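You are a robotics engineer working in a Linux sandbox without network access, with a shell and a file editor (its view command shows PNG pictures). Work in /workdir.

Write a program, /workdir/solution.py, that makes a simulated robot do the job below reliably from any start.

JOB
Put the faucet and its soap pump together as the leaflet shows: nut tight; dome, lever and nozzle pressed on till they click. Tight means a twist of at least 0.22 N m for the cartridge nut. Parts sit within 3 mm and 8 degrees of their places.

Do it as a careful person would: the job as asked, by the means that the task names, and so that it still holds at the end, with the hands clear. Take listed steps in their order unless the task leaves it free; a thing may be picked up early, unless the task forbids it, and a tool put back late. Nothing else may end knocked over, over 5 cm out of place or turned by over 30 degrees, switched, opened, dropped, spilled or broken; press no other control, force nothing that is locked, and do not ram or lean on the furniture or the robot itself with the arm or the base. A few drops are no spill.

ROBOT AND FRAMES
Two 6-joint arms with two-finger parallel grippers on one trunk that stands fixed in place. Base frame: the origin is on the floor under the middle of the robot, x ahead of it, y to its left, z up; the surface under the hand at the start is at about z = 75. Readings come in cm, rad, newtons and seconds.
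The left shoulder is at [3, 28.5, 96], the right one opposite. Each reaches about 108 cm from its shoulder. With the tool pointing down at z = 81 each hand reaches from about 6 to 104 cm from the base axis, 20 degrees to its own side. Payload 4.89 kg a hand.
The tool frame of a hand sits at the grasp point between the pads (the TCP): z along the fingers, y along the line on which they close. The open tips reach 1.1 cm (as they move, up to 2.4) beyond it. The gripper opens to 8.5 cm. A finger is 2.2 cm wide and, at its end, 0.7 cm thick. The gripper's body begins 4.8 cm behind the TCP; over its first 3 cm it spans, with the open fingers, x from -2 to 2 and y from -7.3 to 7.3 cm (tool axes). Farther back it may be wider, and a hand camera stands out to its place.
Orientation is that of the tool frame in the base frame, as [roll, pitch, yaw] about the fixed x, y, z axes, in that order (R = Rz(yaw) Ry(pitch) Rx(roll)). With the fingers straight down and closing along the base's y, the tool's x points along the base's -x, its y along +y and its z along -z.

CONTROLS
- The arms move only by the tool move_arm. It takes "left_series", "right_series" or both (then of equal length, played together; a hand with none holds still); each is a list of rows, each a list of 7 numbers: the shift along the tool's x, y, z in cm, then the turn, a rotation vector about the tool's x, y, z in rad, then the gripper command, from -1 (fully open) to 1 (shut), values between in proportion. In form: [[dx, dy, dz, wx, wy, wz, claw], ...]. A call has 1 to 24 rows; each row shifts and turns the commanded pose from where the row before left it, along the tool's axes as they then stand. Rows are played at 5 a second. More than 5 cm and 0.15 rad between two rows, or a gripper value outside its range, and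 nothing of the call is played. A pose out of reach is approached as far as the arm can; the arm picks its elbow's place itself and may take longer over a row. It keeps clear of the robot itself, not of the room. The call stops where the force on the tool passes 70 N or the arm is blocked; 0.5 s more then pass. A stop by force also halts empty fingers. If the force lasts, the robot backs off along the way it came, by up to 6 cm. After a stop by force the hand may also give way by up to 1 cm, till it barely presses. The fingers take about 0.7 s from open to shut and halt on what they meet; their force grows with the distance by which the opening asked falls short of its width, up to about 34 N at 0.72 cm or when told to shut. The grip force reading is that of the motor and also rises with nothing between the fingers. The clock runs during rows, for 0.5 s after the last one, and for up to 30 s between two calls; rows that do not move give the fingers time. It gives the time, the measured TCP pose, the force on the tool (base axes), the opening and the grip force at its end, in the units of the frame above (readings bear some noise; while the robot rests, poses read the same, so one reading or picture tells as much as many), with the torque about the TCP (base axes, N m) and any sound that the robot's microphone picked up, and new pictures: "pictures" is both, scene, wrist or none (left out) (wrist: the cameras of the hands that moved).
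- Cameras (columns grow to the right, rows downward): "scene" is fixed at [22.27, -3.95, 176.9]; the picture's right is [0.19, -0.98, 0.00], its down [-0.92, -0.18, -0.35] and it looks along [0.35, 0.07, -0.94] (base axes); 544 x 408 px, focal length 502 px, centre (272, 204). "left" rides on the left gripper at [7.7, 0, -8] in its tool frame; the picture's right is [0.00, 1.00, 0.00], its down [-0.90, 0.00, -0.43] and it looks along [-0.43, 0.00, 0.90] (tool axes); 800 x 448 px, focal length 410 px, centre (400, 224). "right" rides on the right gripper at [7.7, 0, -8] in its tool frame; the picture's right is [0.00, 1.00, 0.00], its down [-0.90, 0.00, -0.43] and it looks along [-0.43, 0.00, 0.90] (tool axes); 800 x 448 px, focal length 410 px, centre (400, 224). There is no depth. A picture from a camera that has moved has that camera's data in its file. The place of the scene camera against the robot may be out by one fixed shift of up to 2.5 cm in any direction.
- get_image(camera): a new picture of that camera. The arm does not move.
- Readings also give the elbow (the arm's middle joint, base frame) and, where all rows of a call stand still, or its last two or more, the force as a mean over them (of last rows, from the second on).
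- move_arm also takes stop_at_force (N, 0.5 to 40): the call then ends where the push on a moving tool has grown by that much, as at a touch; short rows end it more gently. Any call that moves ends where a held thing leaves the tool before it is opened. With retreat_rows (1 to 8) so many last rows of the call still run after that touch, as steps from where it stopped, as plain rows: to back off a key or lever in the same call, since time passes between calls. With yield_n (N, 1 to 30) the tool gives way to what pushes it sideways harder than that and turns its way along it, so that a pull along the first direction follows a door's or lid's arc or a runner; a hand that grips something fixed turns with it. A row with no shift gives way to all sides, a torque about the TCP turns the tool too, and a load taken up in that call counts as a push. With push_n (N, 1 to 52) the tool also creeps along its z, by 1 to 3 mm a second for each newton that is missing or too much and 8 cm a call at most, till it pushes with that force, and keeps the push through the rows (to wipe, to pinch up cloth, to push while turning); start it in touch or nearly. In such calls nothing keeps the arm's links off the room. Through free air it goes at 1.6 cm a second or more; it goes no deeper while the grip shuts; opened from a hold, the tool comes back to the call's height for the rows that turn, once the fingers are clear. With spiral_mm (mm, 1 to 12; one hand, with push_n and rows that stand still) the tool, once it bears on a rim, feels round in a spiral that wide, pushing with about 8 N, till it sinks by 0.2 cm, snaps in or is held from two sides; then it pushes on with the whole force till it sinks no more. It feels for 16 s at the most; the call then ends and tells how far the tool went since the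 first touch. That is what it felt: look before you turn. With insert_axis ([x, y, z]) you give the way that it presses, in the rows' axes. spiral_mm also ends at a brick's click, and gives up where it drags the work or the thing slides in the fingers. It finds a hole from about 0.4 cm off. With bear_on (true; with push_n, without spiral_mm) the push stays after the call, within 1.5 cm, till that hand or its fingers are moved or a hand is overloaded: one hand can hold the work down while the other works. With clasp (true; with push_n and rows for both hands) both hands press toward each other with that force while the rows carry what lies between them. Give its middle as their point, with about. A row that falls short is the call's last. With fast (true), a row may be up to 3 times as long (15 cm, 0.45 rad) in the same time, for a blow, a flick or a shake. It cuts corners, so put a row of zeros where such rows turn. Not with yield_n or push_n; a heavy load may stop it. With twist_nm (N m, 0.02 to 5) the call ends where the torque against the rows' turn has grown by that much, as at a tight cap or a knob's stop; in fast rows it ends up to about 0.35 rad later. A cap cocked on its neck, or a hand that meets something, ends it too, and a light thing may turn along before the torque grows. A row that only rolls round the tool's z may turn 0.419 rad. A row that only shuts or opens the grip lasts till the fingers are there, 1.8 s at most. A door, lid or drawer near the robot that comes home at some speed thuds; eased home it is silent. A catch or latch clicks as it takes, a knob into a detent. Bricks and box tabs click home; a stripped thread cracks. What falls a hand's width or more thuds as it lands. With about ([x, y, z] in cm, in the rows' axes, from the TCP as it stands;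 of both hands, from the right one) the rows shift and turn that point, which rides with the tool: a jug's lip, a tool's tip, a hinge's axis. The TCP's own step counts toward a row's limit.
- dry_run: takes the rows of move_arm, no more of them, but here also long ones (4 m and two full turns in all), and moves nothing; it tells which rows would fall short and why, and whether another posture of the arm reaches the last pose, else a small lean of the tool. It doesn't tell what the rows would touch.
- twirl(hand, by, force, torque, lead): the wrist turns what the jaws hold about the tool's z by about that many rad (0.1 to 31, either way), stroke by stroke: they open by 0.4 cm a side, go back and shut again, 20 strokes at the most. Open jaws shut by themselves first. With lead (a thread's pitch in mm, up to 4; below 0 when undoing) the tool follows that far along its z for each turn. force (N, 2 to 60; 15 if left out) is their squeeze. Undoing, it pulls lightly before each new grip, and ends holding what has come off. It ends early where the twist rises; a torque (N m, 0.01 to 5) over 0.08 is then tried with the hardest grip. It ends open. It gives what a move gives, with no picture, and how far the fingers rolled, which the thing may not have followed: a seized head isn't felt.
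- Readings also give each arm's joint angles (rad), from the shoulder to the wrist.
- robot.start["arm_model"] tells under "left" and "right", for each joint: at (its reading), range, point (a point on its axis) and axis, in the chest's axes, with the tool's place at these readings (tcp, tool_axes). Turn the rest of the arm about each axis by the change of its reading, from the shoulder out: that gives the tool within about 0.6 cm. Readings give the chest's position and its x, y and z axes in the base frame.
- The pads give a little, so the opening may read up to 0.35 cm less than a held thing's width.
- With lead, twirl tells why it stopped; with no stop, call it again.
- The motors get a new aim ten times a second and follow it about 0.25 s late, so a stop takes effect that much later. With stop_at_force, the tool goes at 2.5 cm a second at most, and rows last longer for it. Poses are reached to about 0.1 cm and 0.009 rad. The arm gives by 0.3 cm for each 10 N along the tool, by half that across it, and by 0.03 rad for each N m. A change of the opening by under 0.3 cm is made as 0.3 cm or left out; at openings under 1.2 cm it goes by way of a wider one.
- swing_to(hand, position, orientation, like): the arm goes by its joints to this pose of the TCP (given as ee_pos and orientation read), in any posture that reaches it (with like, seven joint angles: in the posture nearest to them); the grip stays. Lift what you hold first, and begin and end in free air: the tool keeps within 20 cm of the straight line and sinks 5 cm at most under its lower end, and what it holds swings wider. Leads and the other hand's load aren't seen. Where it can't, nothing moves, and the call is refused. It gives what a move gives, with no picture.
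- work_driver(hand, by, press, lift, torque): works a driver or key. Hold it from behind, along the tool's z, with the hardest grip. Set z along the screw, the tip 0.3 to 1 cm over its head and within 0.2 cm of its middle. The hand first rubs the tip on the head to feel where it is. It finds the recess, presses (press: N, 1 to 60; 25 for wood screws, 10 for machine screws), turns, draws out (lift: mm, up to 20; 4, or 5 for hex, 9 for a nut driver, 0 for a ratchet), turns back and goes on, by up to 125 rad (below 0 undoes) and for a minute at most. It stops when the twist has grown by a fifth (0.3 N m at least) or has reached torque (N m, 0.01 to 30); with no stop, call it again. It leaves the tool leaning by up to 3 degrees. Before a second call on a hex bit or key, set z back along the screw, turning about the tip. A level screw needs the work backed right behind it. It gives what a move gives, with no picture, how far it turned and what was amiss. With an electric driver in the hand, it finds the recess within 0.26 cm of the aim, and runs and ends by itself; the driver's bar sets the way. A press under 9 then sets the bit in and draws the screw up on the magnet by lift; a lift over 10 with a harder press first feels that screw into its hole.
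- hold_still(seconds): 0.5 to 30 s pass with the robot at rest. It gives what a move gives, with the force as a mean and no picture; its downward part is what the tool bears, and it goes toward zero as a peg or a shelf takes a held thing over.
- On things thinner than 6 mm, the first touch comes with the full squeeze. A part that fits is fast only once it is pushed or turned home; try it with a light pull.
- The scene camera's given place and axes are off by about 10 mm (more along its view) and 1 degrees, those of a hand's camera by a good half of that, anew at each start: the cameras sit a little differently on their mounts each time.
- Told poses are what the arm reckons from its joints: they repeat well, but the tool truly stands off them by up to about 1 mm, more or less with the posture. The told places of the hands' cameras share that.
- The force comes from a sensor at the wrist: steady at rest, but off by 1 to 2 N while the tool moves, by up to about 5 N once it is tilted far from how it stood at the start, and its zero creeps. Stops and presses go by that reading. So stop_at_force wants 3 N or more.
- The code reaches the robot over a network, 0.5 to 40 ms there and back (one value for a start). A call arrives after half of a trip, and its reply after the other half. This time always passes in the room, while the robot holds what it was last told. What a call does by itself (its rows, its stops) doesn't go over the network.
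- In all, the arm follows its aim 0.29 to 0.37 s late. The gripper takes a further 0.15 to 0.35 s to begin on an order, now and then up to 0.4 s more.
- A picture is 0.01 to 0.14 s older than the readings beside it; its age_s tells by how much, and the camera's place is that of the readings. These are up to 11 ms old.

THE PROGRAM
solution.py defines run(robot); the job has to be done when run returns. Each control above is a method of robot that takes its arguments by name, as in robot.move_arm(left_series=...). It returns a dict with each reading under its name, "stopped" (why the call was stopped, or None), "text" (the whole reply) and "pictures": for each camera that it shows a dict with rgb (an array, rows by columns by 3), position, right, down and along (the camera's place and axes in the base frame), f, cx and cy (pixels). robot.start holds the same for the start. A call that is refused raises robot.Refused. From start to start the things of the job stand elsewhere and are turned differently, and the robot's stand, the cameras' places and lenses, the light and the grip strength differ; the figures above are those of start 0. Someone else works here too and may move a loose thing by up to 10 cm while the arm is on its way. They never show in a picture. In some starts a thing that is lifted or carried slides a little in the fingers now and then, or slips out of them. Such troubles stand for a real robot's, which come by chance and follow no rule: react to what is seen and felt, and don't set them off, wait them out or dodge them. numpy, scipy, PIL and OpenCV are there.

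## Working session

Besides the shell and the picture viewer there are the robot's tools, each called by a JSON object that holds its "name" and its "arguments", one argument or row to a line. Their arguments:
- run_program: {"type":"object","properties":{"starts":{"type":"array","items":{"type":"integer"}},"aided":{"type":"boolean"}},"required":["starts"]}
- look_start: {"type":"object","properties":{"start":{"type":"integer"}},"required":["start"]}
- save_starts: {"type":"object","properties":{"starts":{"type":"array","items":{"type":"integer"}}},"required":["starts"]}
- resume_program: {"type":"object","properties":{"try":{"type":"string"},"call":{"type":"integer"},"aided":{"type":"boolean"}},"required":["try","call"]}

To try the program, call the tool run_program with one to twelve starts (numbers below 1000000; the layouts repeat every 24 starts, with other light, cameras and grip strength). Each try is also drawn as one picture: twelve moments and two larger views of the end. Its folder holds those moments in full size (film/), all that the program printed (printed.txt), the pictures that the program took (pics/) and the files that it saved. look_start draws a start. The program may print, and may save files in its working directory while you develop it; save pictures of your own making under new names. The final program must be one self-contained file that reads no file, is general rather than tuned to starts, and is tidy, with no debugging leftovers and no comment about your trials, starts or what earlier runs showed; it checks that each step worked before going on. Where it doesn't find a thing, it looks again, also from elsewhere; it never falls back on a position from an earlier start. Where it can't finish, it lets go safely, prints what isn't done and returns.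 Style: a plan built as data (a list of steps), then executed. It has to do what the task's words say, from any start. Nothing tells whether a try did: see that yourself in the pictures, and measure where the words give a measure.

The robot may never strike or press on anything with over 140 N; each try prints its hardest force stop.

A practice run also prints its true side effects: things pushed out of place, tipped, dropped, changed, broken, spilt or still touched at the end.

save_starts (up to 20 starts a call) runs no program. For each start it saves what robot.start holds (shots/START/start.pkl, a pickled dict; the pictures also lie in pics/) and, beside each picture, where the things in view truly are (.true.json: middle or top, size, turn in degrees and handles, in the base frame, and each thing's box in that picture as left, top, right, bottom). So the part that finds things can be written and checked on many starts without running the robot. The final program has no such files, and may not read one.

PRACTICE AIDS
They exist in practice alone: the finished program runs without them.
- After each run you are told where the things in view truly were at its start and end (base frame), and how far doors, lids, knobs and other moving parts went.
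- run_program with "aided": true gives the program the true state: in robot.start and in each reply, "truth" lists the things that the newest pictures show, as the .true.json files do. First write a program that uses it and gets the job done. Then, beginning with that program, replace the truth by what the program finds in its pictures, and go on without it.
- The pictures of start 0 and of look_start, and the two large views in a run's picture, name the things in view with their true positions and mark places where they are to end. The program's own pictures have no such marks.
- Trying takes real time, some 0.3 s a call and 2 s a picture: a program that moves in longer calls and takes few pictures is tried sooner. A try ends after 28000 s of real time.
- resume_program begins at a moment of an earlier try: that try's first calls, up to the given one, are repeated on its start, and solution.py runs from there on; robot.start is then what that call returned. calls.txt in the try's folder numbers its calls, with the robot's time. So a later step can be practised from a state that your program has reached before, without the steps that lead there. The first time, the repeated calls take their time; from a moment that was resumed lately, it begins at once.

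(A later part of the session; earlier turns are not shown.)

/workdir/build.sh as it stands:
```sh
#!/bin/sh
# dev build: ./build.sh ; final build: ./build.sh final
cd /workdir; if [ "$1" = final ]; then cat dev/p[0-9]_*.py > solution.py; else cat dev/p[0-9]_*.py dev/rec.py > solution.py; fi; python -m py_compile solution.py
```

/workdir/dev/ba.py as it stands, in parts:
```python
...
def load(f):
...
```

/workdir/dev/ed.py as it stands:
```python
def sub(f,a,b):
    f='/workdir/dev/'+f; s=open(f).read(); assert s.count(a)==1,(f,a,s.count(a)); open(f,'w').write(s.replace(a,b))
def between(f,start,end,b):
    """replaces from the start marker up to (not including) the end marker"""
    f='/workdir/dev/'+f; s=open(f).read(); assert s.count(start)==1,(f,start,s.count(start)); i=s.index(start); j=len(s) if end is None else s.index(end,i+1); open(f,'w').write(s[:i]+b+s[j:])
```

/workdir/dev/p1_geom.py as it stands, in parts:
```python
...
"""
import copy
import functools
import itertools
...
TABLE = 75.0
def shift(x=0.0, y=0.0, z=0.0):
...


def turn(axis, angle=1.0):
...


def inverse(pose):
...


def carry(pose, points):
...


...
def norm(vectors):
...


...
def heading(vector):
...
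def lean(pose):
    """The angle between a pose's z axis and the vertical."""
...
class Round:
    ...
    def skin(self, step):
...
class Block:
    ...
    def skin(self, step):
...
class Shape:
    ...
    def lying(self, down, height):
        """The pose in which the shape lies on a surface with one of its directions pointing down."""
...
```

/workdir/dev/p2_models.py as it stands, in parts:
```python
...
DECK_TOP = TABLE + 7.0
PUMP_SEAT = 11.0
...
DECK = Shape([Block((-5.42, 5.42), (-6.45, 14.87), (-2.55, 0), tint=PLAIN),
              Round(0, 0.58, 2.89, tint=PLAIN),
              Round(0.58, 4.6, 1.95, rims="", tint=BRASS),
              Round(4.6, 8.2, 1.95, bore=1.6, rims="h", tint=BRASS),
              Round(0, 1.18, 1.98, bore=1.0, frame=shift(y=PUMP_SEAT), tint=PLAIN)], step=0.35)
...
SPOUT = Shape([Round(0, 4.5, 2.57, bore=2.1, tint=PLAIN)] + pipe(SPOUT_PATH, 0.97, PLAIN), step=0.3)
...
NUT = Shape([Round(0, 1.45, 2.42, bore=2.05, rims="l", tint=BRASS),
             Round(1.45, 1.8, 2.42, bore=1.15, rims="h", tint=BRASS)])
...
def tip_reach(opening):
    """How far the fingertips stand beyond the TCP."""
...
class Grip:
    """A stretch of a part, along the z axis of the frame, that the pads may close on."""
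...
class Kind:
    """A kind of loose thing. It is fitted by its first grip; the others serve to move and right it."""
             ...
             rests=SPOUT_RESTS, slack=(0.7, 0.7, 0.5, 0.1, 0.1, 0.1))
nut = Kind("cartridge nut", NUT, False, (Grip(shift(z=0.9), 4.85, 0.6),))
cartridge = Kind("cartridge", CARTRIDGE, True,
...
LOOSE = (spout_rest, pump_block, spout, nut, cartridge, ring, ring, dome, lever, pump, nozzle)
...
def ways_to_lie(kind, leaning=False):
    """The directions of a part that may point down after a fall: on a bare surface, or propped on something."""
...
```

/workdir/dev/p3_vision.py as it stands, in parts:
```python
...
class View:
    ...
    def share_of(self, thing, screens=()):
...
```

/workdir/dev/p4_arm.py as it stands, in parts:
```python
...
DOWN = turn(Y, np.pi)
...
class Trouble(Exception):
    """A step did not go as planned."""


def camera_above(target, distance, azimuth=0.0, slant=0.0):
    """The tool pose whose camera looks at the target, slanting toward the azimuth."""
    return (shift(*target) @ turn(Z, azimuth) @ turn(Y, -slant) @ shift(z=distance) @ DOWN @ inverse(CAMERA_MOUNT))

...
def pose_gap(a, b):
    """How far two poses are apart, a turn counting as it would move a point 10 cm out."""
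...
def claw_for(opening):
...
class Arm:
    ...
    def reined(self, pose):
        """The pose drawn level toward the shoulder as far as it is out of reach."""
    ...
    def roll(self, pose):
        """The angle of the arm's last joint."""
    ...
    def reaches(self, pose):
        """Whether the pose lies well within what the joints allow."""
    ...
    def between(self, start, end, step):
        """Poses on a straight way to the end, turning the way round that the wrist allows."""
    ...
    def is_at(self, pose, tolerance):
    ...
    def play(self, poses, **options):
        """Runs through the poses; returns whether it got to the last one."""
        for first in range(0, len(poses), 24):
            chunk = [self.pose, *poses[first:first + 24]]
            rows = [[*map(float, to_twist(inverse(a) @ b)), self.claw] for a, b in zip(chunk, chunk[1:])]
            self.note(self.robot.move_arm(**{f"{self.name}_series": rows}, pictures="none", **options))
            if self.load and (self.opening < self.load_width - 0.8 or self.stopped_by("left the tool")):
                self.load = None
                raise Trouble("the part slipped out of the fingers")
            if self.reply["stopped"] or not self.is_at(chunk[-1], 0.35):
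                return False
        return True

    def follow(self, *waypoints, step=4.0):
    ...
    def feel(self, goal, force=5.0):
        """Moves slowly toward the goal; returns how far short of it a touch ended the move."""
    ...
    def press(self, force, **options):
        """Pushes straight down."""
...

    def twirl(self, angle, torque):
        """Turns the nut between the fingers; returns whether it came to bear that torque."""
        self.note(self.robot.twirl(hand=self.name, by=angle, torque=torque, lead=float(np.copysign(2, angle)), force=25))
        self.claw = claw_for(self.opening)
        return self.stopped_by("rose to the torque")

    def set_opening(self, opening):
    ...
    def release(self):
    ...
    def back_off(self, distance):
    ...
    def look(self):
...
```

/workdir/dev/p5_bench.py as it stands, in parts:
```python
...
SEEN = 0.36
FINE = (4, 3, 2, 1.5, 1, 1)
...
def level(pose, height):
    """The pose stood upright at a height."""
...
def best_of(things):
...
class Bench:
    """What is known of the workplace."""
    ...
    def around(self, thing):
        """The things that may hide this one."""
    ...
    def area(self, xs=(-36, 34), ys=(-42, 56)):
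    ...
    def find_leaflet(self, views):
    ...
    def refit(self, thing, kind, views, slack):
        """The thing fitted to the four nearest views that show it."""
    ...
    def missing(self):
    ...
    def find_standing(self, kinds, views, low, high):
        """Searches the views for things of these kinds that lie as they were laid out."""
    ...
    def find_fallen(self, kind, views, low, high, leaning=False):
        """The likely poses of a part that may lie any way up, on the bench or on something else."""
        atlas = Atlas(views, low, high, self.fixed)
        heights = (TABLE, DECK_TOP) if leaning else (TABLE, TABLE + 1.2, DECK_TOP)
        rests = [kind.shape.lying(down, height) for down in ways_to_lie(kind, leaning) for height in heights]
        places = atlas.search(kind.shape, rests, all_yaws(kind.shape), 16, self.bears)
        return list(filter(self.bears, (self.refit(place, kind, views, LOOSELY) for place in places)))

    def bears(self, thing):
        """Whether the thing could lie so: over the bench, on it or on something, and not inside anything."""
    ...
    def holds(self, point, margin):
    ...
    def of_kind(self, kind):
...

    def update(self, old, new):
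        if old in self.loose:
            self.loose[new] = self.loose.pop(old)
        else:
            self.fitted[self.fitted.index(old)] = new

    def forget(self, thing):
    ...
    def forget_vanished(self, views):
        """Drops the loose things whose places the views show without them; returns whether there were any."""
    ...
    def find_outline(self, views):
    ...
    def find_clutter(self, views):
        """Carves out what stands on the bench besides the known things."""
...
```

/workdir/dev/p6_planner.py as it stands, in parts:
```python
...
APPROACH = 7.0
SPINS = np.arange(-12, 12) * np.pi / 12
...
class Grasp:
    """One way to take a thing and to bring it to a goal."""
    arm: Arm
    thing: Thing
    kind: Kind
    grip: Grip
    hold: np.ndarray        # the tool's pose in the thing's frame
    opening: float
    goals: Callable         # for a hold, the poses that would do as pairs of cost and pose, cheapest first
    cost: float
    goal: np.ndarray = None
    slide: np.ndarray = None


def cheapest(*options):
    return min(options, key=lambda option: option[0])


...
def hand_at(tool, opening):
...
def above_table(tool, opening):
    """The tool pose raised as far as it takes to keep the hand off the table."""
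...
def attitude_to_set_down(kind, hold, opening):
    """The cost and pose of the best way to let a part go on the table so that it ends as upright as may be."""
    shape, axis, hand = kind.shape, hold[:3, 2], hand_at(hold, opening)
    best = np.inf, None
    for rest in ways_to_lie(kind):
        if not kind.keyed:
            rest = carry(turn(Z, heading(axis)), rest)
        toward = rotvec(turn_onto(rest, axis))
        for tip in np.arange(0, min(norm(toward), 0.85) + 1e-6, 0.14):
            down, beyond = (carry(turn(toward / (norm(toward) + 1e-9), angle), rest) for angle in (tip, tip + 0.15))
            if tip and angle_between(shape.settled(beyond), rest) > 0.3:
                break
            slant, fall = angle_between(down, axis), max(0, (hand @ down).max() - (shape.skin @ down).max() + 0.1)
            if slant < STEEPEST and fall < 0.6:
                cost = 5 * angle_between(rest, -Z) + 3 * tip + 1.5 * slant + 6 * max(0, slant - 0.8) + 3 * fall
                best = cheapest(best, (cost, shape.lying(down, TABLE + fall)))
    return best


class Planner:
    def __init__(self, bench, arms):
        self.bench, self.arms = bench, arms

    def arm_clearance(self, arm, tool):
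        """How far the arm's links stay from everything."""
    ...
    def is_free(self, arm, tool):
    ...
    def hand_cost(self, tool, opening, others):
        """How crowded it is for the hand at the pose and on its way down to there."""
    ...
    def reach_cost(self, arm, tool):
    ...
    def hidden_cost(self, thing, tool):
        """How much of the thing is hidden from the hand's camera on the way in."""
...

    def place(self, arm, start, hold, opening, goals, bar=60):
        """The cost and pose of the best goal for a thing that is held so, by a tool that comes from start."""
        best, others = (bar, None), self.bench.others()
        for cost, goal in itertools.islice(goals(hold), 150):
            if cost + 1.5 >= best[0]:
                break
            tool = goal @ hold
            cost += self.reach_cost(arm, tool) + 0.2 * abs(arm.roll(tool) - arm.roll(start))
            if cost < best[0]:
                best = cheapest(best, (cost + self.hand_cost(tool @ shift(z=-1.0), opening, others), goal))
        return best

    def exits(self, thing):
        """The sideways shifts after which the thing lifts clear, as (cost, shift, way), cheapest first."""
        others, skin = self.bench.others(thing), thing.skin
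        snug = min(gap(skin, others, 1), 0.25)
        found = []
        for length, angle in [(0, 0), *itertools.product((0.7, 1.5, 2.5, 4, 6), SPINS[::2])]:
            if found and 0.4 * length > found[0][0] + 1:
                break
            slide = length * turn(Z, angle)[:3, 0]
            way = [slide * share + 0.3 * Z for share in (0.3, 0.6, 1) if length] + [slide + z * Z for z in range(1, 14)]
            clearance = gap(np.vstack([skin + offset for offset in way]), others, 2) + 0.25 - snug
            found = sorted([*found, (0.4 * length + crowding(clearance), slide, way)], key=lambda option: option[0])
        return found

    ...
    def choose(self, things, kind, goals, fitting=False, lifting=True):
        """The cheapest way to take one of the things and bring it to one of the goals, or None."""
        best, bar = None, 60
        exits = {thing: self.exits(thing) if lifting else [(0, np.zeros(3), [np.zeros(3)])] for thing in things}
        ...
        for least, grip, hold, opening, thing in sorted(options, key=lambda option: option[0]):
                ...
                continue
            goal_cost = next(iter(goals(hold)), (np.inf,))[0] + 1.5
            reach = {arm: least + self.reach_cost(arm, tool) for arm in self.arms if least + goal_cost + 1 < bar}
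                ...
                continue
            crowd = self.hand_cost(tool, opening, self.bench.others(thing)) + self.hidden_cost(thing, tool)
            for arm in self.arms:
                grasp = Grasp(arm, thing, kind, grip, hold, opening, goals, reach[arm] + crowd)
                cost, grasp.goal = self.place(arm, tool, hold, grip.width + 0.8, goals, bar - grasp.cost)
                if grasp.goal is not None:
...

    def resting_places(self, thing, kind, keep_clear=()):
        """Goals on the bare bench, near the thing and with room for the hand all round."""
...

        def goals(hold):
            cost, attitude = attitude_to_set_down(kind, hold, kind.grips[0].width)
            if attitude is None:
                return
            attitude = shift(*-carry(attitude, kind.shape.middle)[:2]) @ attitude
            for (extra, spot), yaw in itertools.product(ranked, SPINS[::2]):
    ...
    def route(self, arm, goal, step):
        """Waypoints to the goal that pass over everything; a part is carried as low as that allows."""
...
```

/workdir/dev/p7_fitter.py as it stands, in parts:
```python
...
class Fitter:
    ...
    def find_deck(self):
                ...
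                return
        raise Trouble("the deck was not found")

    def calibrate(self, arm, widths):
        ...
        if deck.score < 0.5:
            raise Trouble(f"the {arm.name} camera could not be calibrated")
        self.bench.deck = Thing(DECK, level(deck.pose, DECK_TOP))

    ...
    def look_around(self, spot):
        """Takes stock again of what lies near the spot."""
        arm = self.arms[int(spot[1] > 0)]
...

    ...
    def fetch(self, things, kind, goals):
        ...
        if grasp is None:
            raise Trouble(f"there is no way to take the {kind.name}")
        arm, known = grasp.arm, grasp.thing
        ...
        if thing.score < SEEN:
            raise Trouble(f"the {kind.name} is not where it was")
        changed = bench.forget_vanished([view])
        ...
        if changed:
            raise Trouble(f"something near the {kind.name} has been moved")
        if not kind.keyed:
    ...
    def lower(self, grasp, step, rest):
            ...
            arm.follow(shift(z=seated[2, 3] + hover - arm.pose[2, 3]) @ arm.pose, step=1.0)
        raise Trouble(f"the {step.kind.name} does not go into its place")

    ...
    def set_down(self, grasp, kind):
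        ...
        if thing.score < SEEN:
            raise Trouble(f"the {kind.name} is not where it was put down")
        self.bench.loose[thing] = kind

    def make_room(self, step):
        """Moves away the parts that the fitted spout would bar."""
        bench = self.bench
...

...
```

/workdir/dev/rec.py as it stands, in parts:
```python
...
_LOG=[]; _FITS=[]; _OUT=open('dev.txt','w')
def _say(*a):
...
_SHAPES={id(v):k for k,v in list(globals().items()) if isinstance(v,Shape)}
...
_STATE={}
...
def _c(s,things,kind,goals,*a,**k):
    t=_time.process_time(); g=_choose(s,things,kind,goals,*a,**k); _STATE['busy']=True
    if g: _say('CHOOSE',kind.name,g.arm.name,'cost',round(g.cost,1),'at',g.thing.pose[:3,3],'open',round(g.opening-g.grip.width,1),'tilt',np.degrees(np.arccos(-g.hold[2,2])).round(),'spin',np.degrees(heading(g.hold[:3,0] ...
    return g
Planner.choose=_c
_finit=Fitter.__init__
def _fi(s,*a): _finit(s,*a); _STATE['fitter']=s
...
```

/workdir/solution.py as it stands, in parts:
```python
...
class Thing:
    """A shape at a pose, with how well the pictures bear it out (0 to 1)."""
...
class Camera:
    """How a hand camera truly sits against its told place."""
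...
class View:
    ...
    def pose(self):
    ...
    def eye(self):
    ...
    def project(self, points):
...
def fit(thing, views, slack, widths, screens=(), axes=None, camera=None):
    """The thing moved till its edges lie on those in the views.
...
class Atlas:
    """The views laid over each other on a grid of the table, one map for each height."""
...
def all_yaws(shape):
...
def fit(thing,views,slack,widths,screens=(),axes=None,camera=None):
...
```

```bash
cd /workdir/dev; rm p7_fitter.py p8_plan.py
cat > p7_scout.py <<'EOF'


# -------------------------------------------------------------------------------- looking around

LIKELY, CERTAIN = 0.45, 0.58


class Scout:
    """Moves the hands about and finds out where things are."""

    def __init__(self, robot):
        self.arms = [Arm(robot, "right"), Arm(robot, "left")]
        self.bench = self.planner = None
        self.views = []

    def travel(self, arm, goal):
        if self.planner:
            step = 1.4 if arm.load else 3.5
            arm.follow(*self.planner.route(arm, goal, step), step=step)
        else:
            arm.follow(shift(z=max(0, 106 - arm.pose[2, 3])) @ arm.pose, goal)

    def park(self, arm):
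        home = camera_above((50, arm.side * 42, TABLE), 46, arm.side * np.pi / 2)
        if not arm.is_at(home, 1):
            self.travel(arm, home)

    def move(self, arm, goal):
        self.park(self.arms[arm is self.arms[0]])
        self.travel(arm, goal)

    def look_from(self, arm, pose):
        self.move(arm, pose)
        return arm.look()

    def look_down(self, arm, spot):
        """Looks from high above the spot, or from as near to it as the arm reaches."""
        return self.look_from(arm, arm.reined(camera_above((*spot[:2], TABLE), 43, arm.side * np.pi / 2)))

    def sweep(self, arm):
        """Looks at the deck from three sides, and down on this arm's half of the bench."""
        deck, views = self.bench.deck.pose, []
        middle = carry(deck, (0, 4, 0))
        for side in (-1.1, 0, 1.1):
            poses = (camera_above(middle, 33 / np.cos(slant), heading(middle - arm.base) + side * share, slant)
                     for share, slant in ((1, 0.445), (0.8, 0.55), (0.6, 0.65), (0.4, 0.75)))
            views += [self.look_from(arm, pose) for pose in itertools.islice(filter(arm.reaches, poses), 1)]
        spots = sorted((carry(deck, (x, y, 0)) for x in (-12, 12) for y in (-22, -2, 18, 38)),
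                       key=lambda spot: arm.side * round(spot[1], -1))
        return views + [self.look_down(arm, spot) for spot in spots[4:]]

    def close_views(self, spot):
        """Looks at the spot from above and from two sides, with the hand that comes closest."""
        def viewpoints(arm):
            found = []
            for side, slant in ((-1.6, 0.5), (0, 0.1), (1.6, 0.5)):
                poses = (arm.reined(camera_above(spot, distance, heading(spot - arm.base) + share * side, slant))
                         for distance in (27, 32, 38) for share in (1, 0.6, 1.4))
                found += itertools.islice((pose for pose in poses if self.planner.is_free(arm, pose)), 1)
            return found

        options = {arm: viewpoints(arm) for arm in sorted(self.arms, key=lambda arm: norm(arm.pose[:3, 3] - spot))}
        arm = max(options, key=lambda arm: round(sum(20 / norm(pose[:3, 3] - spot) for pose in options[arm])))
        return [self.look_from(arm, pose) for pose in options[arm]] or [self.look_down(arm, spot)]

    def find_deck(self):
        right, left = self.arms
        for arm, spot in ((right, (66, -3)), (right, (60, -28)), (left, (60, 25)), (right, (82, -3)), (right, (45, -3))):
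            view = self.look_down(arm, spot)
            atlas = Atlas([view], np.subtract(spot, (28, 22)), np.add(spot, (28, 22)))
            deck = best_of(fit(place, [view], [1, 1, 1, 0.02, 0.02, 0.1], (6, 5, *FINE[:4]))
                           for place in atlas.search(DECK, [shift(z=DECK_TOP)], all_yaws(DECK), 3))
            if deck.score > 0.52:
                self.bench, self.views = Bench(Thing(DECK, level(deck.pose, DECK_TOP))), [view]
                return
        raise Trouble("the deck was not found")

    def calibrate(self, arm, widths):
        """Finds the deck's place and the camera's true seat on the hand together."""
        deck = self.bench.deck
        views = [view for view in self.views if view.camera is arm.camera and view.holds(view.project(deck.middle), 60)]
        deck = fit(deck, views, [1, 1, 0.03, 0.002, 0.002, 0.1], widths, camera=arm.camera)
        if deck.score < 0.5:
            arm.camera = Camera()
            raise Trouble(f"the {arm.name} camera could not be calibrated")
        self.bench.deck = Thing(DECK, level(deck.pose, DECK_TOP))

    def survey(self, _step):
        self.planner = None
        self.find_deck()
        bench = self.bench
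        for arm in self.arms:
            self.views += self.sweep(arm)
            self.calibrate(arm, (14, 12, 10, 8, 6, 5, *FINE))
        bench.find_leaflet(self.views)
        bench.find_outline(self.views)
        self.planner = Planner(bench, self.arms)
        for arm in self.arms[::-1]:
            over = carry(bench.deck.pose, (0, 0, 14))
            self.views += [self.look_from(arm, arm.reined(shift(*over) @ turn(Z, heading(over - arm.base) + side) @ DOWN))
                           for side in (-0.8, 0.8)]
            self.calibrate(arm, (6, 5, *FINE))
        bench.find_standing(LOOSE, self.views, *bench.area())
        self.find_missing(self.views, *bench.area())
        bench.find_clutter(self.views)

    def examine(self, kind, spot, hints=()):
        """The likeliest pose of a part near the spot, seen from close by; hints are poses to try as well."""
        bench, views = self.bench, self.close_views(spot)
        hinted = [bench.refit(Thing(kind.shape, pose), kind, views, kind.slack) for pose in hints
                  if norm((carry(pose, kind.shape.middle) - spot)[:2]) < 6]
        found = [Thing(kind.shape, shift(*spot)), *hinted]
        for leaning in (False, True):
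            if best_of(found).score < (CERTAIN if leaning else 0.7):
                found += bench.find_fallen(kind, views, spot - 5, spot + 5, leaning)
        return max(found, key=lambda thing: thing.score + 0.08 * (thing in hinted))

    def search(self, kind, views, low, high, hints=()):
        """Examines the few places where the views may show a part; returns the best find."""
        bench = self.bench
        places = bench.find_fallen(kind, views, low, high)
        places += [bench.refit(Thing(kind.shape, pose), kind, views, kind.slack) for pose in hints]
        best = Thing(kind.shape, np.eye(4))
        for _ in range(3):
            if places and best.score < CERTAIN:
                spot = best_of(places).middle
                best = best_of([best, self.examine(kind, spot, hints)])
                places = [place for place in places if norm((place.middle - spot)[:2]) > 4]
        return best

    def find_missing(self, views, low, high, hints=None, enough=LIKELY):
        """Looks for all that is unaccounted for; hints holds, by kind, poses to try as well."""
        bench = self.bench
        bench.find_standing([kind for kind in bench.missing() if not kind.grips], views, low, high)
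        for kind in bench.missing():
            if kind.grips:
                thing = self.search(kind, views, low, high, (hints or {}).get(kind, ()))
                if thing.score > enough:
                    bench.loose[thing] = kind

    def look_around(self, spot, hints):
        """Takes stock again of what lies near the spot."""
        views = [self.look_down(self.arms[int(spot[1] > 0)], spot + offset) for offset in (-9 * X, 9 * X)]
        self.bench.forget_vanished(views)
        self.find_missing(views, spot - 20, spot + 20, hints)

    def look_everywhere(self, hints, enough):
        views = [view for arm in self.arms for view in self.sweep(arm)]
        self.bench.forget_vanished(views)
        self.find_missing(views, *self.bench.area(), hints, enough)
EOF
cat > p8_fitter.py <<'EOF'


# ------------------------------------------------------------------------------------- handling

class Handler(Scout):
    """Takes, carries and lets go of parts."""

    def __init__(self, robot):
        super().__init__(robot)
        self.grasp = None       # the grasp under way

    def sight(self, grasp):
        """Brings the open hand before the thing and makes sure of where it lies."""
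        arm, kind, known, bench = grasp.arm, grasp.kind, grasp.thing, self.bench
        if arm.opening < grasp.opening - 3:
            arm.set_opening(grasp.opening)
        arm.claw = claw_for(grasp.opening)
        view = self.look_from(arm, known.pose @ grasp.hold @ shift(z=-APPROACH))
        seen = fit(known, [view], kind.slack, (8, 6, 5, *FINE), bench.around(known))
        if kind is cartridge:
            seen = best_of([seen, bench.refit(seen, kind, [view], kind.slack)])
        if seen.score < SEEN or pose_gap(known.pose, seen.pose) > 2:
            raise Trouble(f"the {kind.name} is not where it was")
        bench.update(known, seen)
        grasp.thing = seen
        if bench.forget_vanished([view]):
            raise Trouble(f"something near the {kind.name} has been moved")

    def grip(self, grasp):
        """Closes the hand on the thing."""
        self.grasp = grasp
        self.planner.tried.append(grasp.thing.pose @ grasp.hold)
        self.sight(grasp)
        arm, name, thing = grasp.arm, grasp.kind.name, grasp.thing
        tool = above_table(thing.pose @ grasp.hold, grasp.grip.width)
        arm.follow(tool @ shift(z=0.5 - APPROACH))
        if arm.feel(tool @ shift(z=-1.5)) or arm.feel(tool) > 0.35:
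            raise Trouble(f"the fingers met something on their way to the {name}")
        view, screens = arm.look(), self.bench.around(thing)
        if view.share_of(thing, screens) > 0.25:
            seen = fit(thing, [view], grasp.kind.slack, (12, 10, 8, 6, 5, *FINE), screens)
            if seen.score < 0.25 or norm((seen.middle - thing.middle)[:2]) > 0.6:
                raise Trouble(f"the {name} is no longer between the fingers")
        arm.set_opening(0)
        if not max(0.15, grasp.grip.width - 0.6) < arm.opening < grasp.grip.width + 0.9:
            raise Trouble(f"the fingers missed the {name}")

    def fetch(self, grasp):
        """Takes the thing and lifts it clear."""
        self.grip(grasp)
        arm, thing = grasp.arm, grasp.thing
        self.bench.forget(thing)
        arm.load, arm.load_width = Thing(thing.shape, inverse(arm.pose) @ thing.pose), arm.opening
        offsets = 0.3 * Z, grasp.slide + 0.3 * Z, grasp.slide + 2 * Z
        arm.follow(*(shift(*offset) @ arm.pose for offset in offsets), step=0.8)
        self.measure_load(grasp, arm.look())

    def measure_load(self, grasp, view):
        """The held part as the view shows it; it may have slid or turned between the pads."""
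        arm, shape = grasp.arm, grasp.kind.shape
        pads = shift(z=tip_reach(arm.opening) - 0.7)
        slides = [shift(x, 0, z) for z in (0, 0.6, 1.2, -0.6) for x in (0, 0.6, -0.6)]
        turns = [pads @ turn(axis, sign * angle) @ inverse(pads) for angle in (0.17, 0.35, 0.55, 0.8)
                 for sign in (1, -1) for axis in (Y, Z)[:1 + grasp.kind.keyed]]
        held = Thing(shape, view.tool @ arm.load.pose)
        screens = [other for other in self.bench.around(held) if view.share_of(held, [other]) < view.share_of(held)]
        for change in slides + turns:
            guess = Thing(shape, view.tool @ change @ arm.load.pose)
            found = fit(guess, [view], [0.3, 0.15, 0.3, 0.02, 0.08, 0.08], (12, 10, 8, 6, 5, *FINE), screens, view.tool)
            if found.score > held.score + 0.05:
                held = found
            if held.score > 0.65:
                break
        if held.score > 0.33:
            arm.load = Thing(shape, inverse(view.tool) @ held.pose)
        return held

    def line_up(self, grasp, height, exactly=True):
        """Brings the held part to a height above a goal; returns the tool's pose for the part at that goal."""
        arm, bench = grasp.arm, self.bench
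        for _ in range(4):
            if grasp.goal is None or pose_gap(grasp.hold, inverse(arm.load.pose)) > 0.7:
                grasp.hold = inverse(arm.load.pose)
                grasp.goal = self.planner.place(grasp, arm.pose, 25 if exactly else 100)[1]
            if grasp.goal is None:
                raise Trouble(f"the {grasp.kind.name} cannot be put down as it is held")
            aimed = grasp.goal @ inverse(arm.load.pose)
            view = self.look_from(arm, shift(z=height) @ aimed)
            held = self.measure_load(grasp, view)
            if exactly and held.score < 0.33:
                raise Trouble(f"the {grasp.kind.name} could not be made out in the hand")
            deck = fit(bench.deck, [view], [0.2, 0.2, 0.05, 0.002, 0.002, 0.005], (5, *FINE), [held, *bench.fitted])
            drift = deck.pose @ inverse(bench.deck.pose) if exactly and deck.score > 0.45 else np.eye(4)
            seated = drift @ grasp.goal @ inverse(arm.load.pose)
            if pose_gap(aimed, grasp.goal @ inverse(arm.load.pose)) < (0.7 if exactly else 1.5):
                arm.follow(shift(z=height) @ seated)
                return seated
        raise Trouble(f"the {grasp.kind.name} does not keep still in the hand")

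    def let_go(self, arm):
        arm.release()
        arm.back_off(APPROACH)
        self.grasp = None

    def set_down(self, grasp):
        """Lays the held part on the bench and sees how it comes to rest."""
        arm, kind = grasp.arm, grasp.kind
        arm.feel(shift(z=-0.4) @ self.line_up(grasp, 1.5, exactly=False), force=3.5)
        left = Thing(kind.shape, arm.pose @ arm.load.pose)
        self.let_go(arm)
        thing = self.examine(kind, left.middle, [left.pose])
        if thing.score < SEEN:
            raise Trouble(f"the {kind.name} is not where it was put down")
        self.bench.loose[thing] = kind

    def put_away(self, grasp):
        """Brings the held part to a free place on the bench, unless it sticks where it is."""
        arm = grasp.arm
        if not arm.feel(shift(z=2) @ arm.pose, force=10):
            held = Thing(grasp.kind.shape, arm.pose @ arm.load.pose)
            grasp.goals, grasp.goal = self.planner.resting_places(held, grasp.kind), None
            self.set_down(grasp)

    def draw_back(self, arm):
        """Frees the hand; what is still between the fingers is first lowered till it bears."""
        arm.load = None
        if arm.claw > 0.99:
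            arm.set_opening(0)
            if arm.opening > 0.25:
                arm.feel(shift(z=TABLE + 0.2 - hand_at(arm.pose, arm.opening)[:, 2].min()) @ arm.pose, force=4)
                arm.release()
        if not self.planner.is_free(arm, arm.pose):
            arm.back_off(5)

    def empty_hands(self):
        """Ends the grasp under way, whatever has become of it."""
        grasp = self.grasp
        if grasp and grasp.arm.load:
            with contextlib.suppress(Trouble):
                self.put_away(grasp)
        if self.grasp:
            self.grasp = None
            self.bench.forget(grasp.thing)
            self.draw_back(grasp.arm)


# ----------------------------------------------------------------------------------- assembling

ATTEMPTS = 8
TIGHT = 0.33            # N m


class Fitter(Handler):
    """Carries out the steps of the plan and checks each one."""

    def seat(self, step):
        return self.bench.deck.pose @ step.seat

    def goals(self, step):
        poses = [self.seat(step) @ turn(Z, spin) for spin in ([0] if step.kind.keyed else SPINS[::2])]
        return lambda hold: [(0.0, pose) for pose in poses]

    def hints(self, step):
        """Where the step's part may have come to rest on its way into its place."""
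        heights = (0, 0.6, 1.5, 2.5, 4, 6.5)
        return [shift(z=z) @ self.seat(step) for z in heights if z < step.mouth - step.seat[2, 3] + 0.7]

    def sits(self, thing, step, above=0.35):
        """Whether the thing is seen square in the step's place, at most so far above it."""
        error = inverse(self.seat(step)) @ thing.pose
        turned = step.kind in (lever, nozzle) and abs(heading(error[:3, 0])) > 0.11
        return (thing.score > 0.3 and norm(error[:2, 3]) < 0.35 and -0.35 < error[2, 3] < above
                and lean(error) < 0.09 and not turned)

    def in_place(self, step, above):
        """The loose part that already lies in the step's place, if any."""
        for enough in (LIKELY, SEEN):
            if not self.bench.of_kind(step.kind):
                self.look_everywhere({step.kind: self.hints(step)}, enough)
        if not self.bench.of_kind(step.kind):
            raise Trouble(f"the {step.kind.name} was not found")
        return next((thing for thing in self.bench.of_kind(step.kind) if self.sits(thing, step, above)), None)

    def take_for(self, step):
        """Takes the step's part by its fitting grip; one that lies badly is first laid down better."""
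        kind, planner = step.kind, self.planner
        for detour in (2, 10, 20, 30, 40):
            things = self.bench.of_kind(kind)
            grasp = planner.choose(things, kind, self.goals(step), fitting=True)
            if grasp is None or grasp.cost > 10 + detour:
                thing = grasp.thing if grasp else things[0]
                aside = planner.choose([thing], kind, planner.resting_places(thing, kind))
                if aside and (grasp is None or aside.cost + detour < grasp.cost):
                    self.fetch(aside)
                    self.set_down(aside)
                    continue
            if grasp is None:
                break
            self.fetch(grasp)
            return grasp
        for thing in self.bench.of_kind(kind):
            self.bench.forget(thing)
        raise Trouble(f"there is no way to take the {kind.name}")

    def take_in_place(self, thing, kind, goal, fitting=True):
        """Grips a thing on the deck, to press or turn it there."""
        grasp = self.planner.choose([thing], kind, lambda hold: [(0.0, goal)], fitting, lifting=False)
        if grasp is None:
            raise Trouble(f"there is no way to get at the {kind.name}")
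        self.grip(grasp)
        return grasp

    def insert(self, step):
        """Brings the step's part and lowers it into its fit till it bears."""
        grasp = self.take_for(step)
        arm = grasp.arm
        mouth, hover = (height - step.seat[2, 3] for height in (step.mouth, step.clear + 1.2))

        def to(height):
            return shift(z=seated[2, 3] + height - arm.pose[2, 3]) @ arm.pose

        def height_left():
            return arm.pose[2, 3] - seated[2, 3]

        for _ in range(2):
            seated = self.line_up(grasp, hover)
            if not arm.feel(shift(z=mouth + 0.35) @ seated):
                arm.feel(shift(z=step.depth) @ seated)
            if height_left() > step.rest:
                arm.press(9, spiral_mm=3)
            if step.rest < height_left() < mouth - 0.3:
                arm.feel(to(step.depth))
            if height_left() <= step.rest:
                return grasp
            if arm.feel(to(hover), force=12):
                break
        raise Trouble(f"the {step.kind.name} does not go into its place")

    def leave(self, grasp, step):
        """Lets the part go in its place; returns it as it is then seen."""
        self.let_go(grasp.arm)
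        self.bench.forget(grasp.thing)
        view, shape = grasp.arm.look(), step.kind.shape
        screens = [other for other in self.bench.around(Thing(shape, grasp.goal)) if other is not grasp.thing]
        seated, raised = (fit(Thing(shape, shift(z=z) @ self.seat(step)), [view], [0.2, 0.2, 0.3, 0.04, 0.04, 0.1],
                              (8, 6, *FINE), screens) for z in (0, 0.6))
        return raised if raised.score > seated.score + 0.1 else seated

    def accept(self, thing, step):
        self.bench.forget(thing)
        twist = heading((inverse(self.seat(step)) @ thing.pose)[:3, 0])
        self.bench.fitted.append(Thing(thing.shape, self.seat(step) @ turn(Z, twist), thing.score))

    def slide_in(self, step):
        thing = self.in_place(step, 0.35) or self.leave(self.insert(step), step)
        if not self.sits(thing, step):
            raise Trouble(f"the {step.kind.name} does not sit right")
        self.accept(thing, step)

    def snap_on(self, step):
        thing = self.in_place(step, step.rest + 0.2)
        clicks = {arm: arm.clicks for arm in self.arms}
        grasp = self.take_in_place(thing, step.kind, thing.pose) if thing else self.insert(step)
        arm = grasp.arm
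        for force in (24, 36):
            if arm.clicks == clicks[arm]:
                arm.press(force)
        if arm.clicks == clicks[arm] and not arm.resists_pull():
            raise Trouble(f"the {step.kind.name} did not click")
        self.accept(self.leave(grasp, step), step)

    def screw_on(self, step):
        thing = self.in_place(step, step.rest + 0.1) or self.leave(self.insert(step), step)
        if not self.sits(thing, step, step.rest + 0.1):
            raise Trouble(f"the {step.kind.name} does not sit square on the thread")
        thing = Thing(thing.shape, shift(*self.seat(step)[:2, 3], thing.pose[2, 3]), thing.score)
        for other in self.bench.of_kind(step.kind):
            self.bench.forget(other)
        self.bench.loose[thing] = step.kind
        grasp = self.take_in_place(thing, step.kind, thing.pose)
        tight = any(grasp.arm.twirl(25.0, TIGHT) for _ in range(3))
        thing = self.leave(grasp, step)
        if not self.sits(thing, step):
            thing = self.examine(step.kind, thing.middle, self.hints(step))
        if tight and not self.sits(thing, step):
            self.bench.loose[thing] = step.kind
            self.take_in_place(thing, step.kind, thing.pose).arm.twirl(-8.0, 3 * TIGHT)
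        if not (tight and self.sits(thing, step)):
            raise Trouble(f"the {step.kind.name} did not screw down tight")
        self.accept(thing, step)

    def turn_to_front(self, step):
        """Looks at a fitted part that swivels and, if need be, turns it to the front."""
        bench, seat = self.bench, self.seat(step)
        for _ in range(3):
            known = next(thing for thing in bench.fitted if thing.shape is step.kind.shape)
            views = self.close_views(known.middle)
            thing = best_of(fit(Thing(known.shape, known.pose @ turn(Z, spin)), views, [0.05] * 3 + [0.005, 0.005, 0.2],
                                (7, 6, 5, *FINE), bench.around(known), seat) for spin in SPINS[abs(SPINS) < 1.1] / 2)
            if thing.score < SEEN:
                raise Trouble(f"the {step.kind.name} is not seen in its place")
            bench.update(known, thing)
            if abs(heading((inverse(seat) @ thing.pose)[:3, 0])) < 0.07:
                return
            grasp = self.take_in_place(thing, step.kind, seat, fitting=False)
            twist, hand = heading((inverse(seat) @ grasp.thing.pose)[:3, 0]), inverse(seat) @ grasp.arm.pose
            grasp.arm.follow(*(seat @ turn(Z, -share * twist) @ hand for share in np.linspace(0.125, 1, 8)))
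            bench.update(grasp.thing, Thing(thing.shape, seat))
            self.let_go(grasp.arm)
        raise Trouble(f"the {step.kind.name} does not turn to the front")

    def make_room(self, step):
        """Moves away the parts that the fitted spout would bar."""
        bench, barrier = self.bench, Thing(SPOUT, self.seat(step))
        to_come = {later.kind: later for later in PLAN[PLAN.index(step):] if later.kind is not spout}
        for thing, kind in list(bench.loose.items()):
            if kind not in to_come or cKDTree(barrier.skin[:, :2]).query(thing.pose[:2, 3])[0] > 11:
                continue
            then = Planner(bench.without(spout, barrier), self.arms).choose([thing], kind, self.goals(to_come[kind]), True)
            bar = min(then.cost - 1, 40) if then else 40
            if bar < 7:
                continue
            places = self.planner.resting_places(thing, kind, [barrier])
            now = self.planner.choose([thing], kind, places)
            if not now or now.cost > 12:
                freed = Planner(bench.without(spout), self.arms).choose([thing], kind, places)
                if freed and freed.cost + 2 < min(bar, now.cost if now else bar):
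                    for cover in bench.of_kind(spout):
                        self.set_aside(cover, spout, [barrier, thing])
                    now = freed
            if now and now.cost < bar:
                self.set_aside(thing, kind, [barrier])

    def set_aside(self, thing, kind, keep_clear):
        grasp = self.planner.choose([thing], kind, self.planner.resting_places(thing, kind, keep_clear))
        if grasp:
            self.fetch(grasp)
            self.set_down(grasp)

    def recover(self, step):
        """Frees the hands and looks afresh at where the work was."""
        if self.planner:
            hints = {step.kind: self.hints(step)} if step.mouth else {}
            arm = min(self.arms, key=lambda arm: arm.pose[2, 3])
            if self.grasp:
                arm = self.grasp.arm
                hints.setdefault(self.grasp.kind, []).append(self.grasp.thing.pose)
            self.empty_hands()
            self.look_around(arm.pose[:3, 3], hints)

    def carry_out(self, step):
        for attempt in range(1, ATTEMPTS + 1):
            try:
                if attempt > 1:
                    self.recover(step)
                return step.action(self, step)
            except Trouble:
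                if attempt == ATTEMPTS:
                    raise
EOF
cat > p9_plan.py <<'EOF'


# ----------------------------------------------------------------------------------------- plan

@dataclass(frozen=True, eq=False)
class Step:
    title: str
    action: Callable
    kind: Kind = None
    seat: np.ndarray = None     # where the part ends, in the deck's frame
    mouth: float = 0.0          # its height over the deck where its close fit begins
    clear: float = 0.0          # its height over the deck where it passes over all that is in place
    rest: float = 0.25          # how far above its seat it may come to bear
    depth: float = -0.3         # how far above its seat the hand stops if it does not bear


SPOUT_SEAT = shift(z=1.62)
NOZZLE_SEAT = shift(0, PUMP_SEAT, 2.65)
PLAN = [
    Step("find the deck and the parts", Fitter.survey),
    Step("lower bearing ring over the body", Fitter.slide_in, ring, shift(z=0.8), 8.2, 8.2, rest=3.0, depth=0.95),
    Step("make room for the spout", Fitter.make_room, spout, SPOUT_SEAT),
    Step("spout over the body", Fitter.slide_in, spout, SPOUT_SEAT, 8.2, 8.2),
    Step("upper bearing ring over the body", Fitter.slide_in, ring, shift(z=6.3), 8.2, 8.2),
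    Step("cartridge into the body, key in the slot", Fitter.slide_in, cartridge, shift(z=4.9), 8.2, 8.2),
    Step("cartridge nut screwed tight", Fitter.screw_on, nut, shift(z=7.05), 8.4, 11.4, rest=0.85),
    Step("dome pressed on", Fitter.snap_on, dome, shift(z=7.05), 8.85, 11.4, rest=0.7),
    Step("lever pressed on", Fitter.snap_on, lever, shift(z=10.03), 11.4, 11.4, rest=0.7),
    Step("soap pump into its flange", Fitter.slide_in, pump, shift(0, PUMP_SEAT, -1.8), 1.2, 1.2),
    Step("nozzle pressed on", Fitter.snap_on, nozzle, NOZZLE_SEAT, 4.05, 4.05, rest=0.7),
    Step("nozzle facing front", Fitter.turn_to_front, nozzle, NOZZLE_SEAT),
    Step("spout facing front", Fitter.turn_to_front, spout, SPOUT_SEAT),
]


def run(robot):
    fitter = Fitter(robot)
    for index, step in enumerate(PLAN):
        try:
            fitter.carry_out(step)
        except (Trouble, robot.Refused) as trouble:
            print(f"Stopped because {trouble}. Not done: {'; '.join(left.title for left in PLAN[index:])}.")
            break
    else:
        print("The faucet and its soap pump are assembled.")
    with contextlib.suppress(Trouble, robot.Refused):
        fitter.empty_hands()
    for arm in fitter.arms:
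        with contextlib.suppress(Trouble, robot.Refused):
            fitter.park(arm)
EOF
python - <<'EOF'
from ed import *
sub('p1_geom.py',"import copy\n","import contextlib\nimport copy\n")
sub('p2_models.py','''nut = Kind("cartridge nut", NUT, False, (Grip(shift(z=0.9), 4.85, 0.6),))''','''nut = Kind("cartridge nut", NUT, False, (Grip(shift(z=0.9), 4.85, 0.58),), slant=0.1)''')
sub('p4_arm.py',"(self.opening < self.load_width - 0.8 or self.stopped_by","(self.opening < max(self.load_width - 0.8, 0.15) or self.stopped_by")
sub('p4_arm.py','''    def twirl(self''','''    def resists_pull(self):
        """Whether the gripped part stays where it is under a light pull."""
        return self.feel(shift(z=0.8) @ self.pose, force=5) > 0.3

    def twirl(self''')
sub('p5_bench.py','''        rests = [kind.shape.lying(down, height) for down in ways_to_lie(kind, leaning) for height in heights]
''','''        rests = [*kind.rests, *(kind.shape.lying(down, z) for down in ways_to_lie(kind, leaning) for z in heights)]
''')
sub('p5_bench.py','''    def update(self, old, new):''','''    def without(self, kind, *fitted):
        """The bench as it would be without the loose things of a kind, and with more fitted ones."""
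        bench = copy.copy(self)
        bench.loose = {thing: other for thing, other in self.loose.items() if other is not kind}
        bench.fitted = [*self.fitted, *fitted]
        return bench

    def update(self, old, new):''')
sub('p6_planner.py','''        self.bench, self.arms = bench, arms
''','''        self.bench, self.arms = bench, arms
        self.tried = []         # the tool poses of earlier grasps; a new try differs from them
''')
between('p6_planner.py','    def place(self','    def exits(self','''    def place(self, grasp, start, bar):
        """The cost and pose of the grasp's best goal below the bar, for a tool that comes from start."""
        arm, best, others = grasp.arm, (bar, None), self.bench.others(grasp.thing)
        for cost, goal in itertools.islice(grasp.goals(grasp.hold), 150):
            if cost + 1.5 >= best[0]:
                break
            tool = goal @ grasp.hold
            cost += self.reach_cost(arm, tool) + 0.2 * abs(arm.roll(tool) - arm.roll(start))
            if cost < best[0]:
                cost += self.hand_cost(tool @ shift(z=-1.0), grasp.grip.width + 0.8, others)
                best = cheapest(best, (cost, goal))
        return best

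''')
sub('p6_planner.py',"self.place(arm, tool, hold, grip.width + 0.8, goals, bar - grasp.cost)","self.place(grasp, tool, bar - grasp.cost)")
sub('p6_planner.py','''self.hidden_cost(thing, tool)
''','''self.hidden_cost(thing, tool)
            crowd += 1.5 * sum(pose_gap(tool, earlier) < 6 for earlier in self.tried)
''')
sub('p6_planner.py','''    best = np.inf, None
    for rest in ways_to_lie(kind):''','''    best = 25.0, shape.lying(axis, TABLE + max(0, (hand @ axis).max() - (shape.skin @ axis).max() + 0.1))
    for rest in ways_to_lie(kind):''')
sub('p6_planner.py','''            if attitude is None:
                return
''','')
sub('p6_planner.py','''kind.grips[0].width)
''','''width)
''')
sub('p6_planner.py','''        def goals(hold):
''','''        def goals(hold, width):
''')
sub('p6_planner.py',"grasp.goals(grasp.hold)","grasp.goals(grasp.hold, grasp.grip.width)")
sub('p6_planner.py',"next(iter(goals(hold)), (np.inf,))","next(iter(goals(hold, grip.width)), (np.inf,))")
sub('p6_planner.py',"# for a hold, the poses that would do as pairs of cost and pose, cheapest first","# for a hold and its width, the pairs of cost and pose that would do, cheapest first")
sub('p8_fitter.py',"return lambda hold: [(0.0, pose) for pose in poses]","return any_of(*(self.seat(step) @ turn(Z, spin) for spin in ([0] if step.kind.keyed else SPINS[::2])))")
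sub('p8_fitter.py',"        poses = [self.seat(step) @ turn(Z, spin) for spin in ([0] if step.kind.keyed else SPINS[::2])]\n","")
sub('p8_fitter.py',"lambda hold: [(0.0, goal)]","any_of(goal)")
sub('p6_planner.py','''def cheapest(*options):''','''def any_of(*poses):
    """Goals that are equally good, however the thing is held."""
    return lambda hold, width: [(0.0, pose) for pose in poses]


def cheapest(*options):''')
EOF
cd ..; ./build.sh; python -m pyflakes solution.py 2>&1 | head; wc -l solution.py
```

```text
python3.13: No module named pyflakes
1912 solution.py
```

```bash
cd /workdir/dev; python - <<'EOF'
from ed import *
sub('p4_arm.py',"self.feel(shift(z=0.8) @ self.pose, force=5) > 0.3","self.feel(shift(z=0.4) @ self.pose, force=5) > 0.15")
sub('p4_arm.py','''    """A step did not go as planned."""
''','''    """A step did not go as planned."""


class Lost(Trouble):
    """A part is nowhere to be seen, so that trying again is of no use."""
''')
sub('p8_fitter.py','''raise Trouble(f"the {step.kind.name} was not found")''','''raise Lost(f"the {step.kind.name} was not found")''')
sub('p8_fitter.py','''            except Trouble:
                if attempt == ATTEMPTS:''','''            except Trouble as trouble:
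                if attempt == ATTEMPTS or isinstance(trouble, Lost):''')
sub('p8_fitter.py',"if held.score > 0.33:","if held.score > LIKELY:")
sub('p8_fitter.py',"if exactly and held.score < 0.33:","if exactly and held.score <= LIKELY:")
s=open('rec.py').read()
s=s.replace('''_finit=Fitter.__init__''','''_ex=Scout.examine
def _e(s,kind,spot,hints=()):
    busy=_STATE.get('busy'); _STATE['busy']=False; t=_time.process_time(); r=_ex(s,kind,spot,hints); _STATE['busy']=busy
    _say('EXAMINE',kind.name,'at',spot,'->',round(r.score,2),r.middle,'lean',np.degrees(lean(r.pose)).round(),'cpu',round(_time.process_time()-t)); 
    _FITS.append(dict(call=len(_LOG)-1,shape=_SHAPES.get(id(r.shape)),pose=r.pose,score=r.score,corr=[a for a in s.arms if a.name==_LOG[-1][1].get('camera')][0].camera.correction,screens=[]))
    return r
Scout.examine=_e
_co=Fitter.carry_out
def _cc(s,step): _say('STEP',step.title,round(_LOG[-1][2].get('time_s',0))); return _co(s,step)
Fitter.carry_out=_cc
_finit=Fitter.__init__''')
s=s.replace("'tilt',np.degrees(np.arccos(-g.hold[2,2])).round(),","'grip',kind.grips.index(g.grip),'slant',np.degrees(lean(g.thing.pose@g.hold@DOWN)).round(),'goal',g.goal[:3,3].round(),np.degrees(lean(g.goal)).round(),")
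open('rec.py','w').write(s)
EOF
cd ..; ./build.sh; cat > dev/names.py <<'EOF'
"""crude undefined/unused-name check"""
import ast,sys,builtins,re
src=open('/workdir/solution.py').read().split('# ---- development wrapper')[0]; tree=ast.parse(src)
defs={}
for n in ast.walk(tree):
    if isinstance(n,(ast.FunctionDef,ast.ClassDef)): defs[n.name]=n.lineno
for n in tree.body:
    if isinstance(n,ast.Assign):
        for t in ast.walk(n):
            if isinstance(t,ast.Name) and isinstance(t.ctx,ast.Store): defs[t.id]=n.lineno
for k in defs:
    if len(re.findall(r'\b'+k+r'\b',src))<2: print('unused',k)
stored={n.id for n in ast.walk(tree) if isinstance(n,ast.Name) and isinstance(n.ctx,ast.Store)}|{a.arg for a in ast.walk(tree) if isinstance(a,ast.arg)}|set(defs)|set(dir(builtins))|{(a.asname or a.name) for n in ast.walk(tree) if isinstance(n,(ast.Import,ast.ImportFrom)) for a in n.names}|{n.name for n in ast.walk(tree) if isinstance(n,ast.ExceptHandler)}
for n in ast.walk(tree):
    if isinstance(n,ast.Name) and n.id not in stored: print('undefined',n.id,n.lineno)
attrs=set(defs)|{n.attr for n in ast.walk(tree) if isinstance(n,ast.Attribute) and isinstance(n.ctx,ast.Store)}|{n.target.id for n in ast.walk(tree) if isinstance(n,ast.AnnAssign)}
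for n in ast.walk(tree):
    if isinstance(n,ast.Attribute) and n.attr not in attrs:
        base=n.value.id if isinstance(n.value,ast.Name) else n.value.attr if isinstance(n.value,ast.Attribute) else ''
        if base in('self','arm','bench','planner','grasp','view','thing','kind','step','fitter'): print('attr?',base,n.attr,n.lineno)
print('long lines',[i+1 for i,l in enumerate(src.split('\n')) if len(l)>125])
EOF
python dev/names.py
```

```text
long lines [1165, 1227]
```

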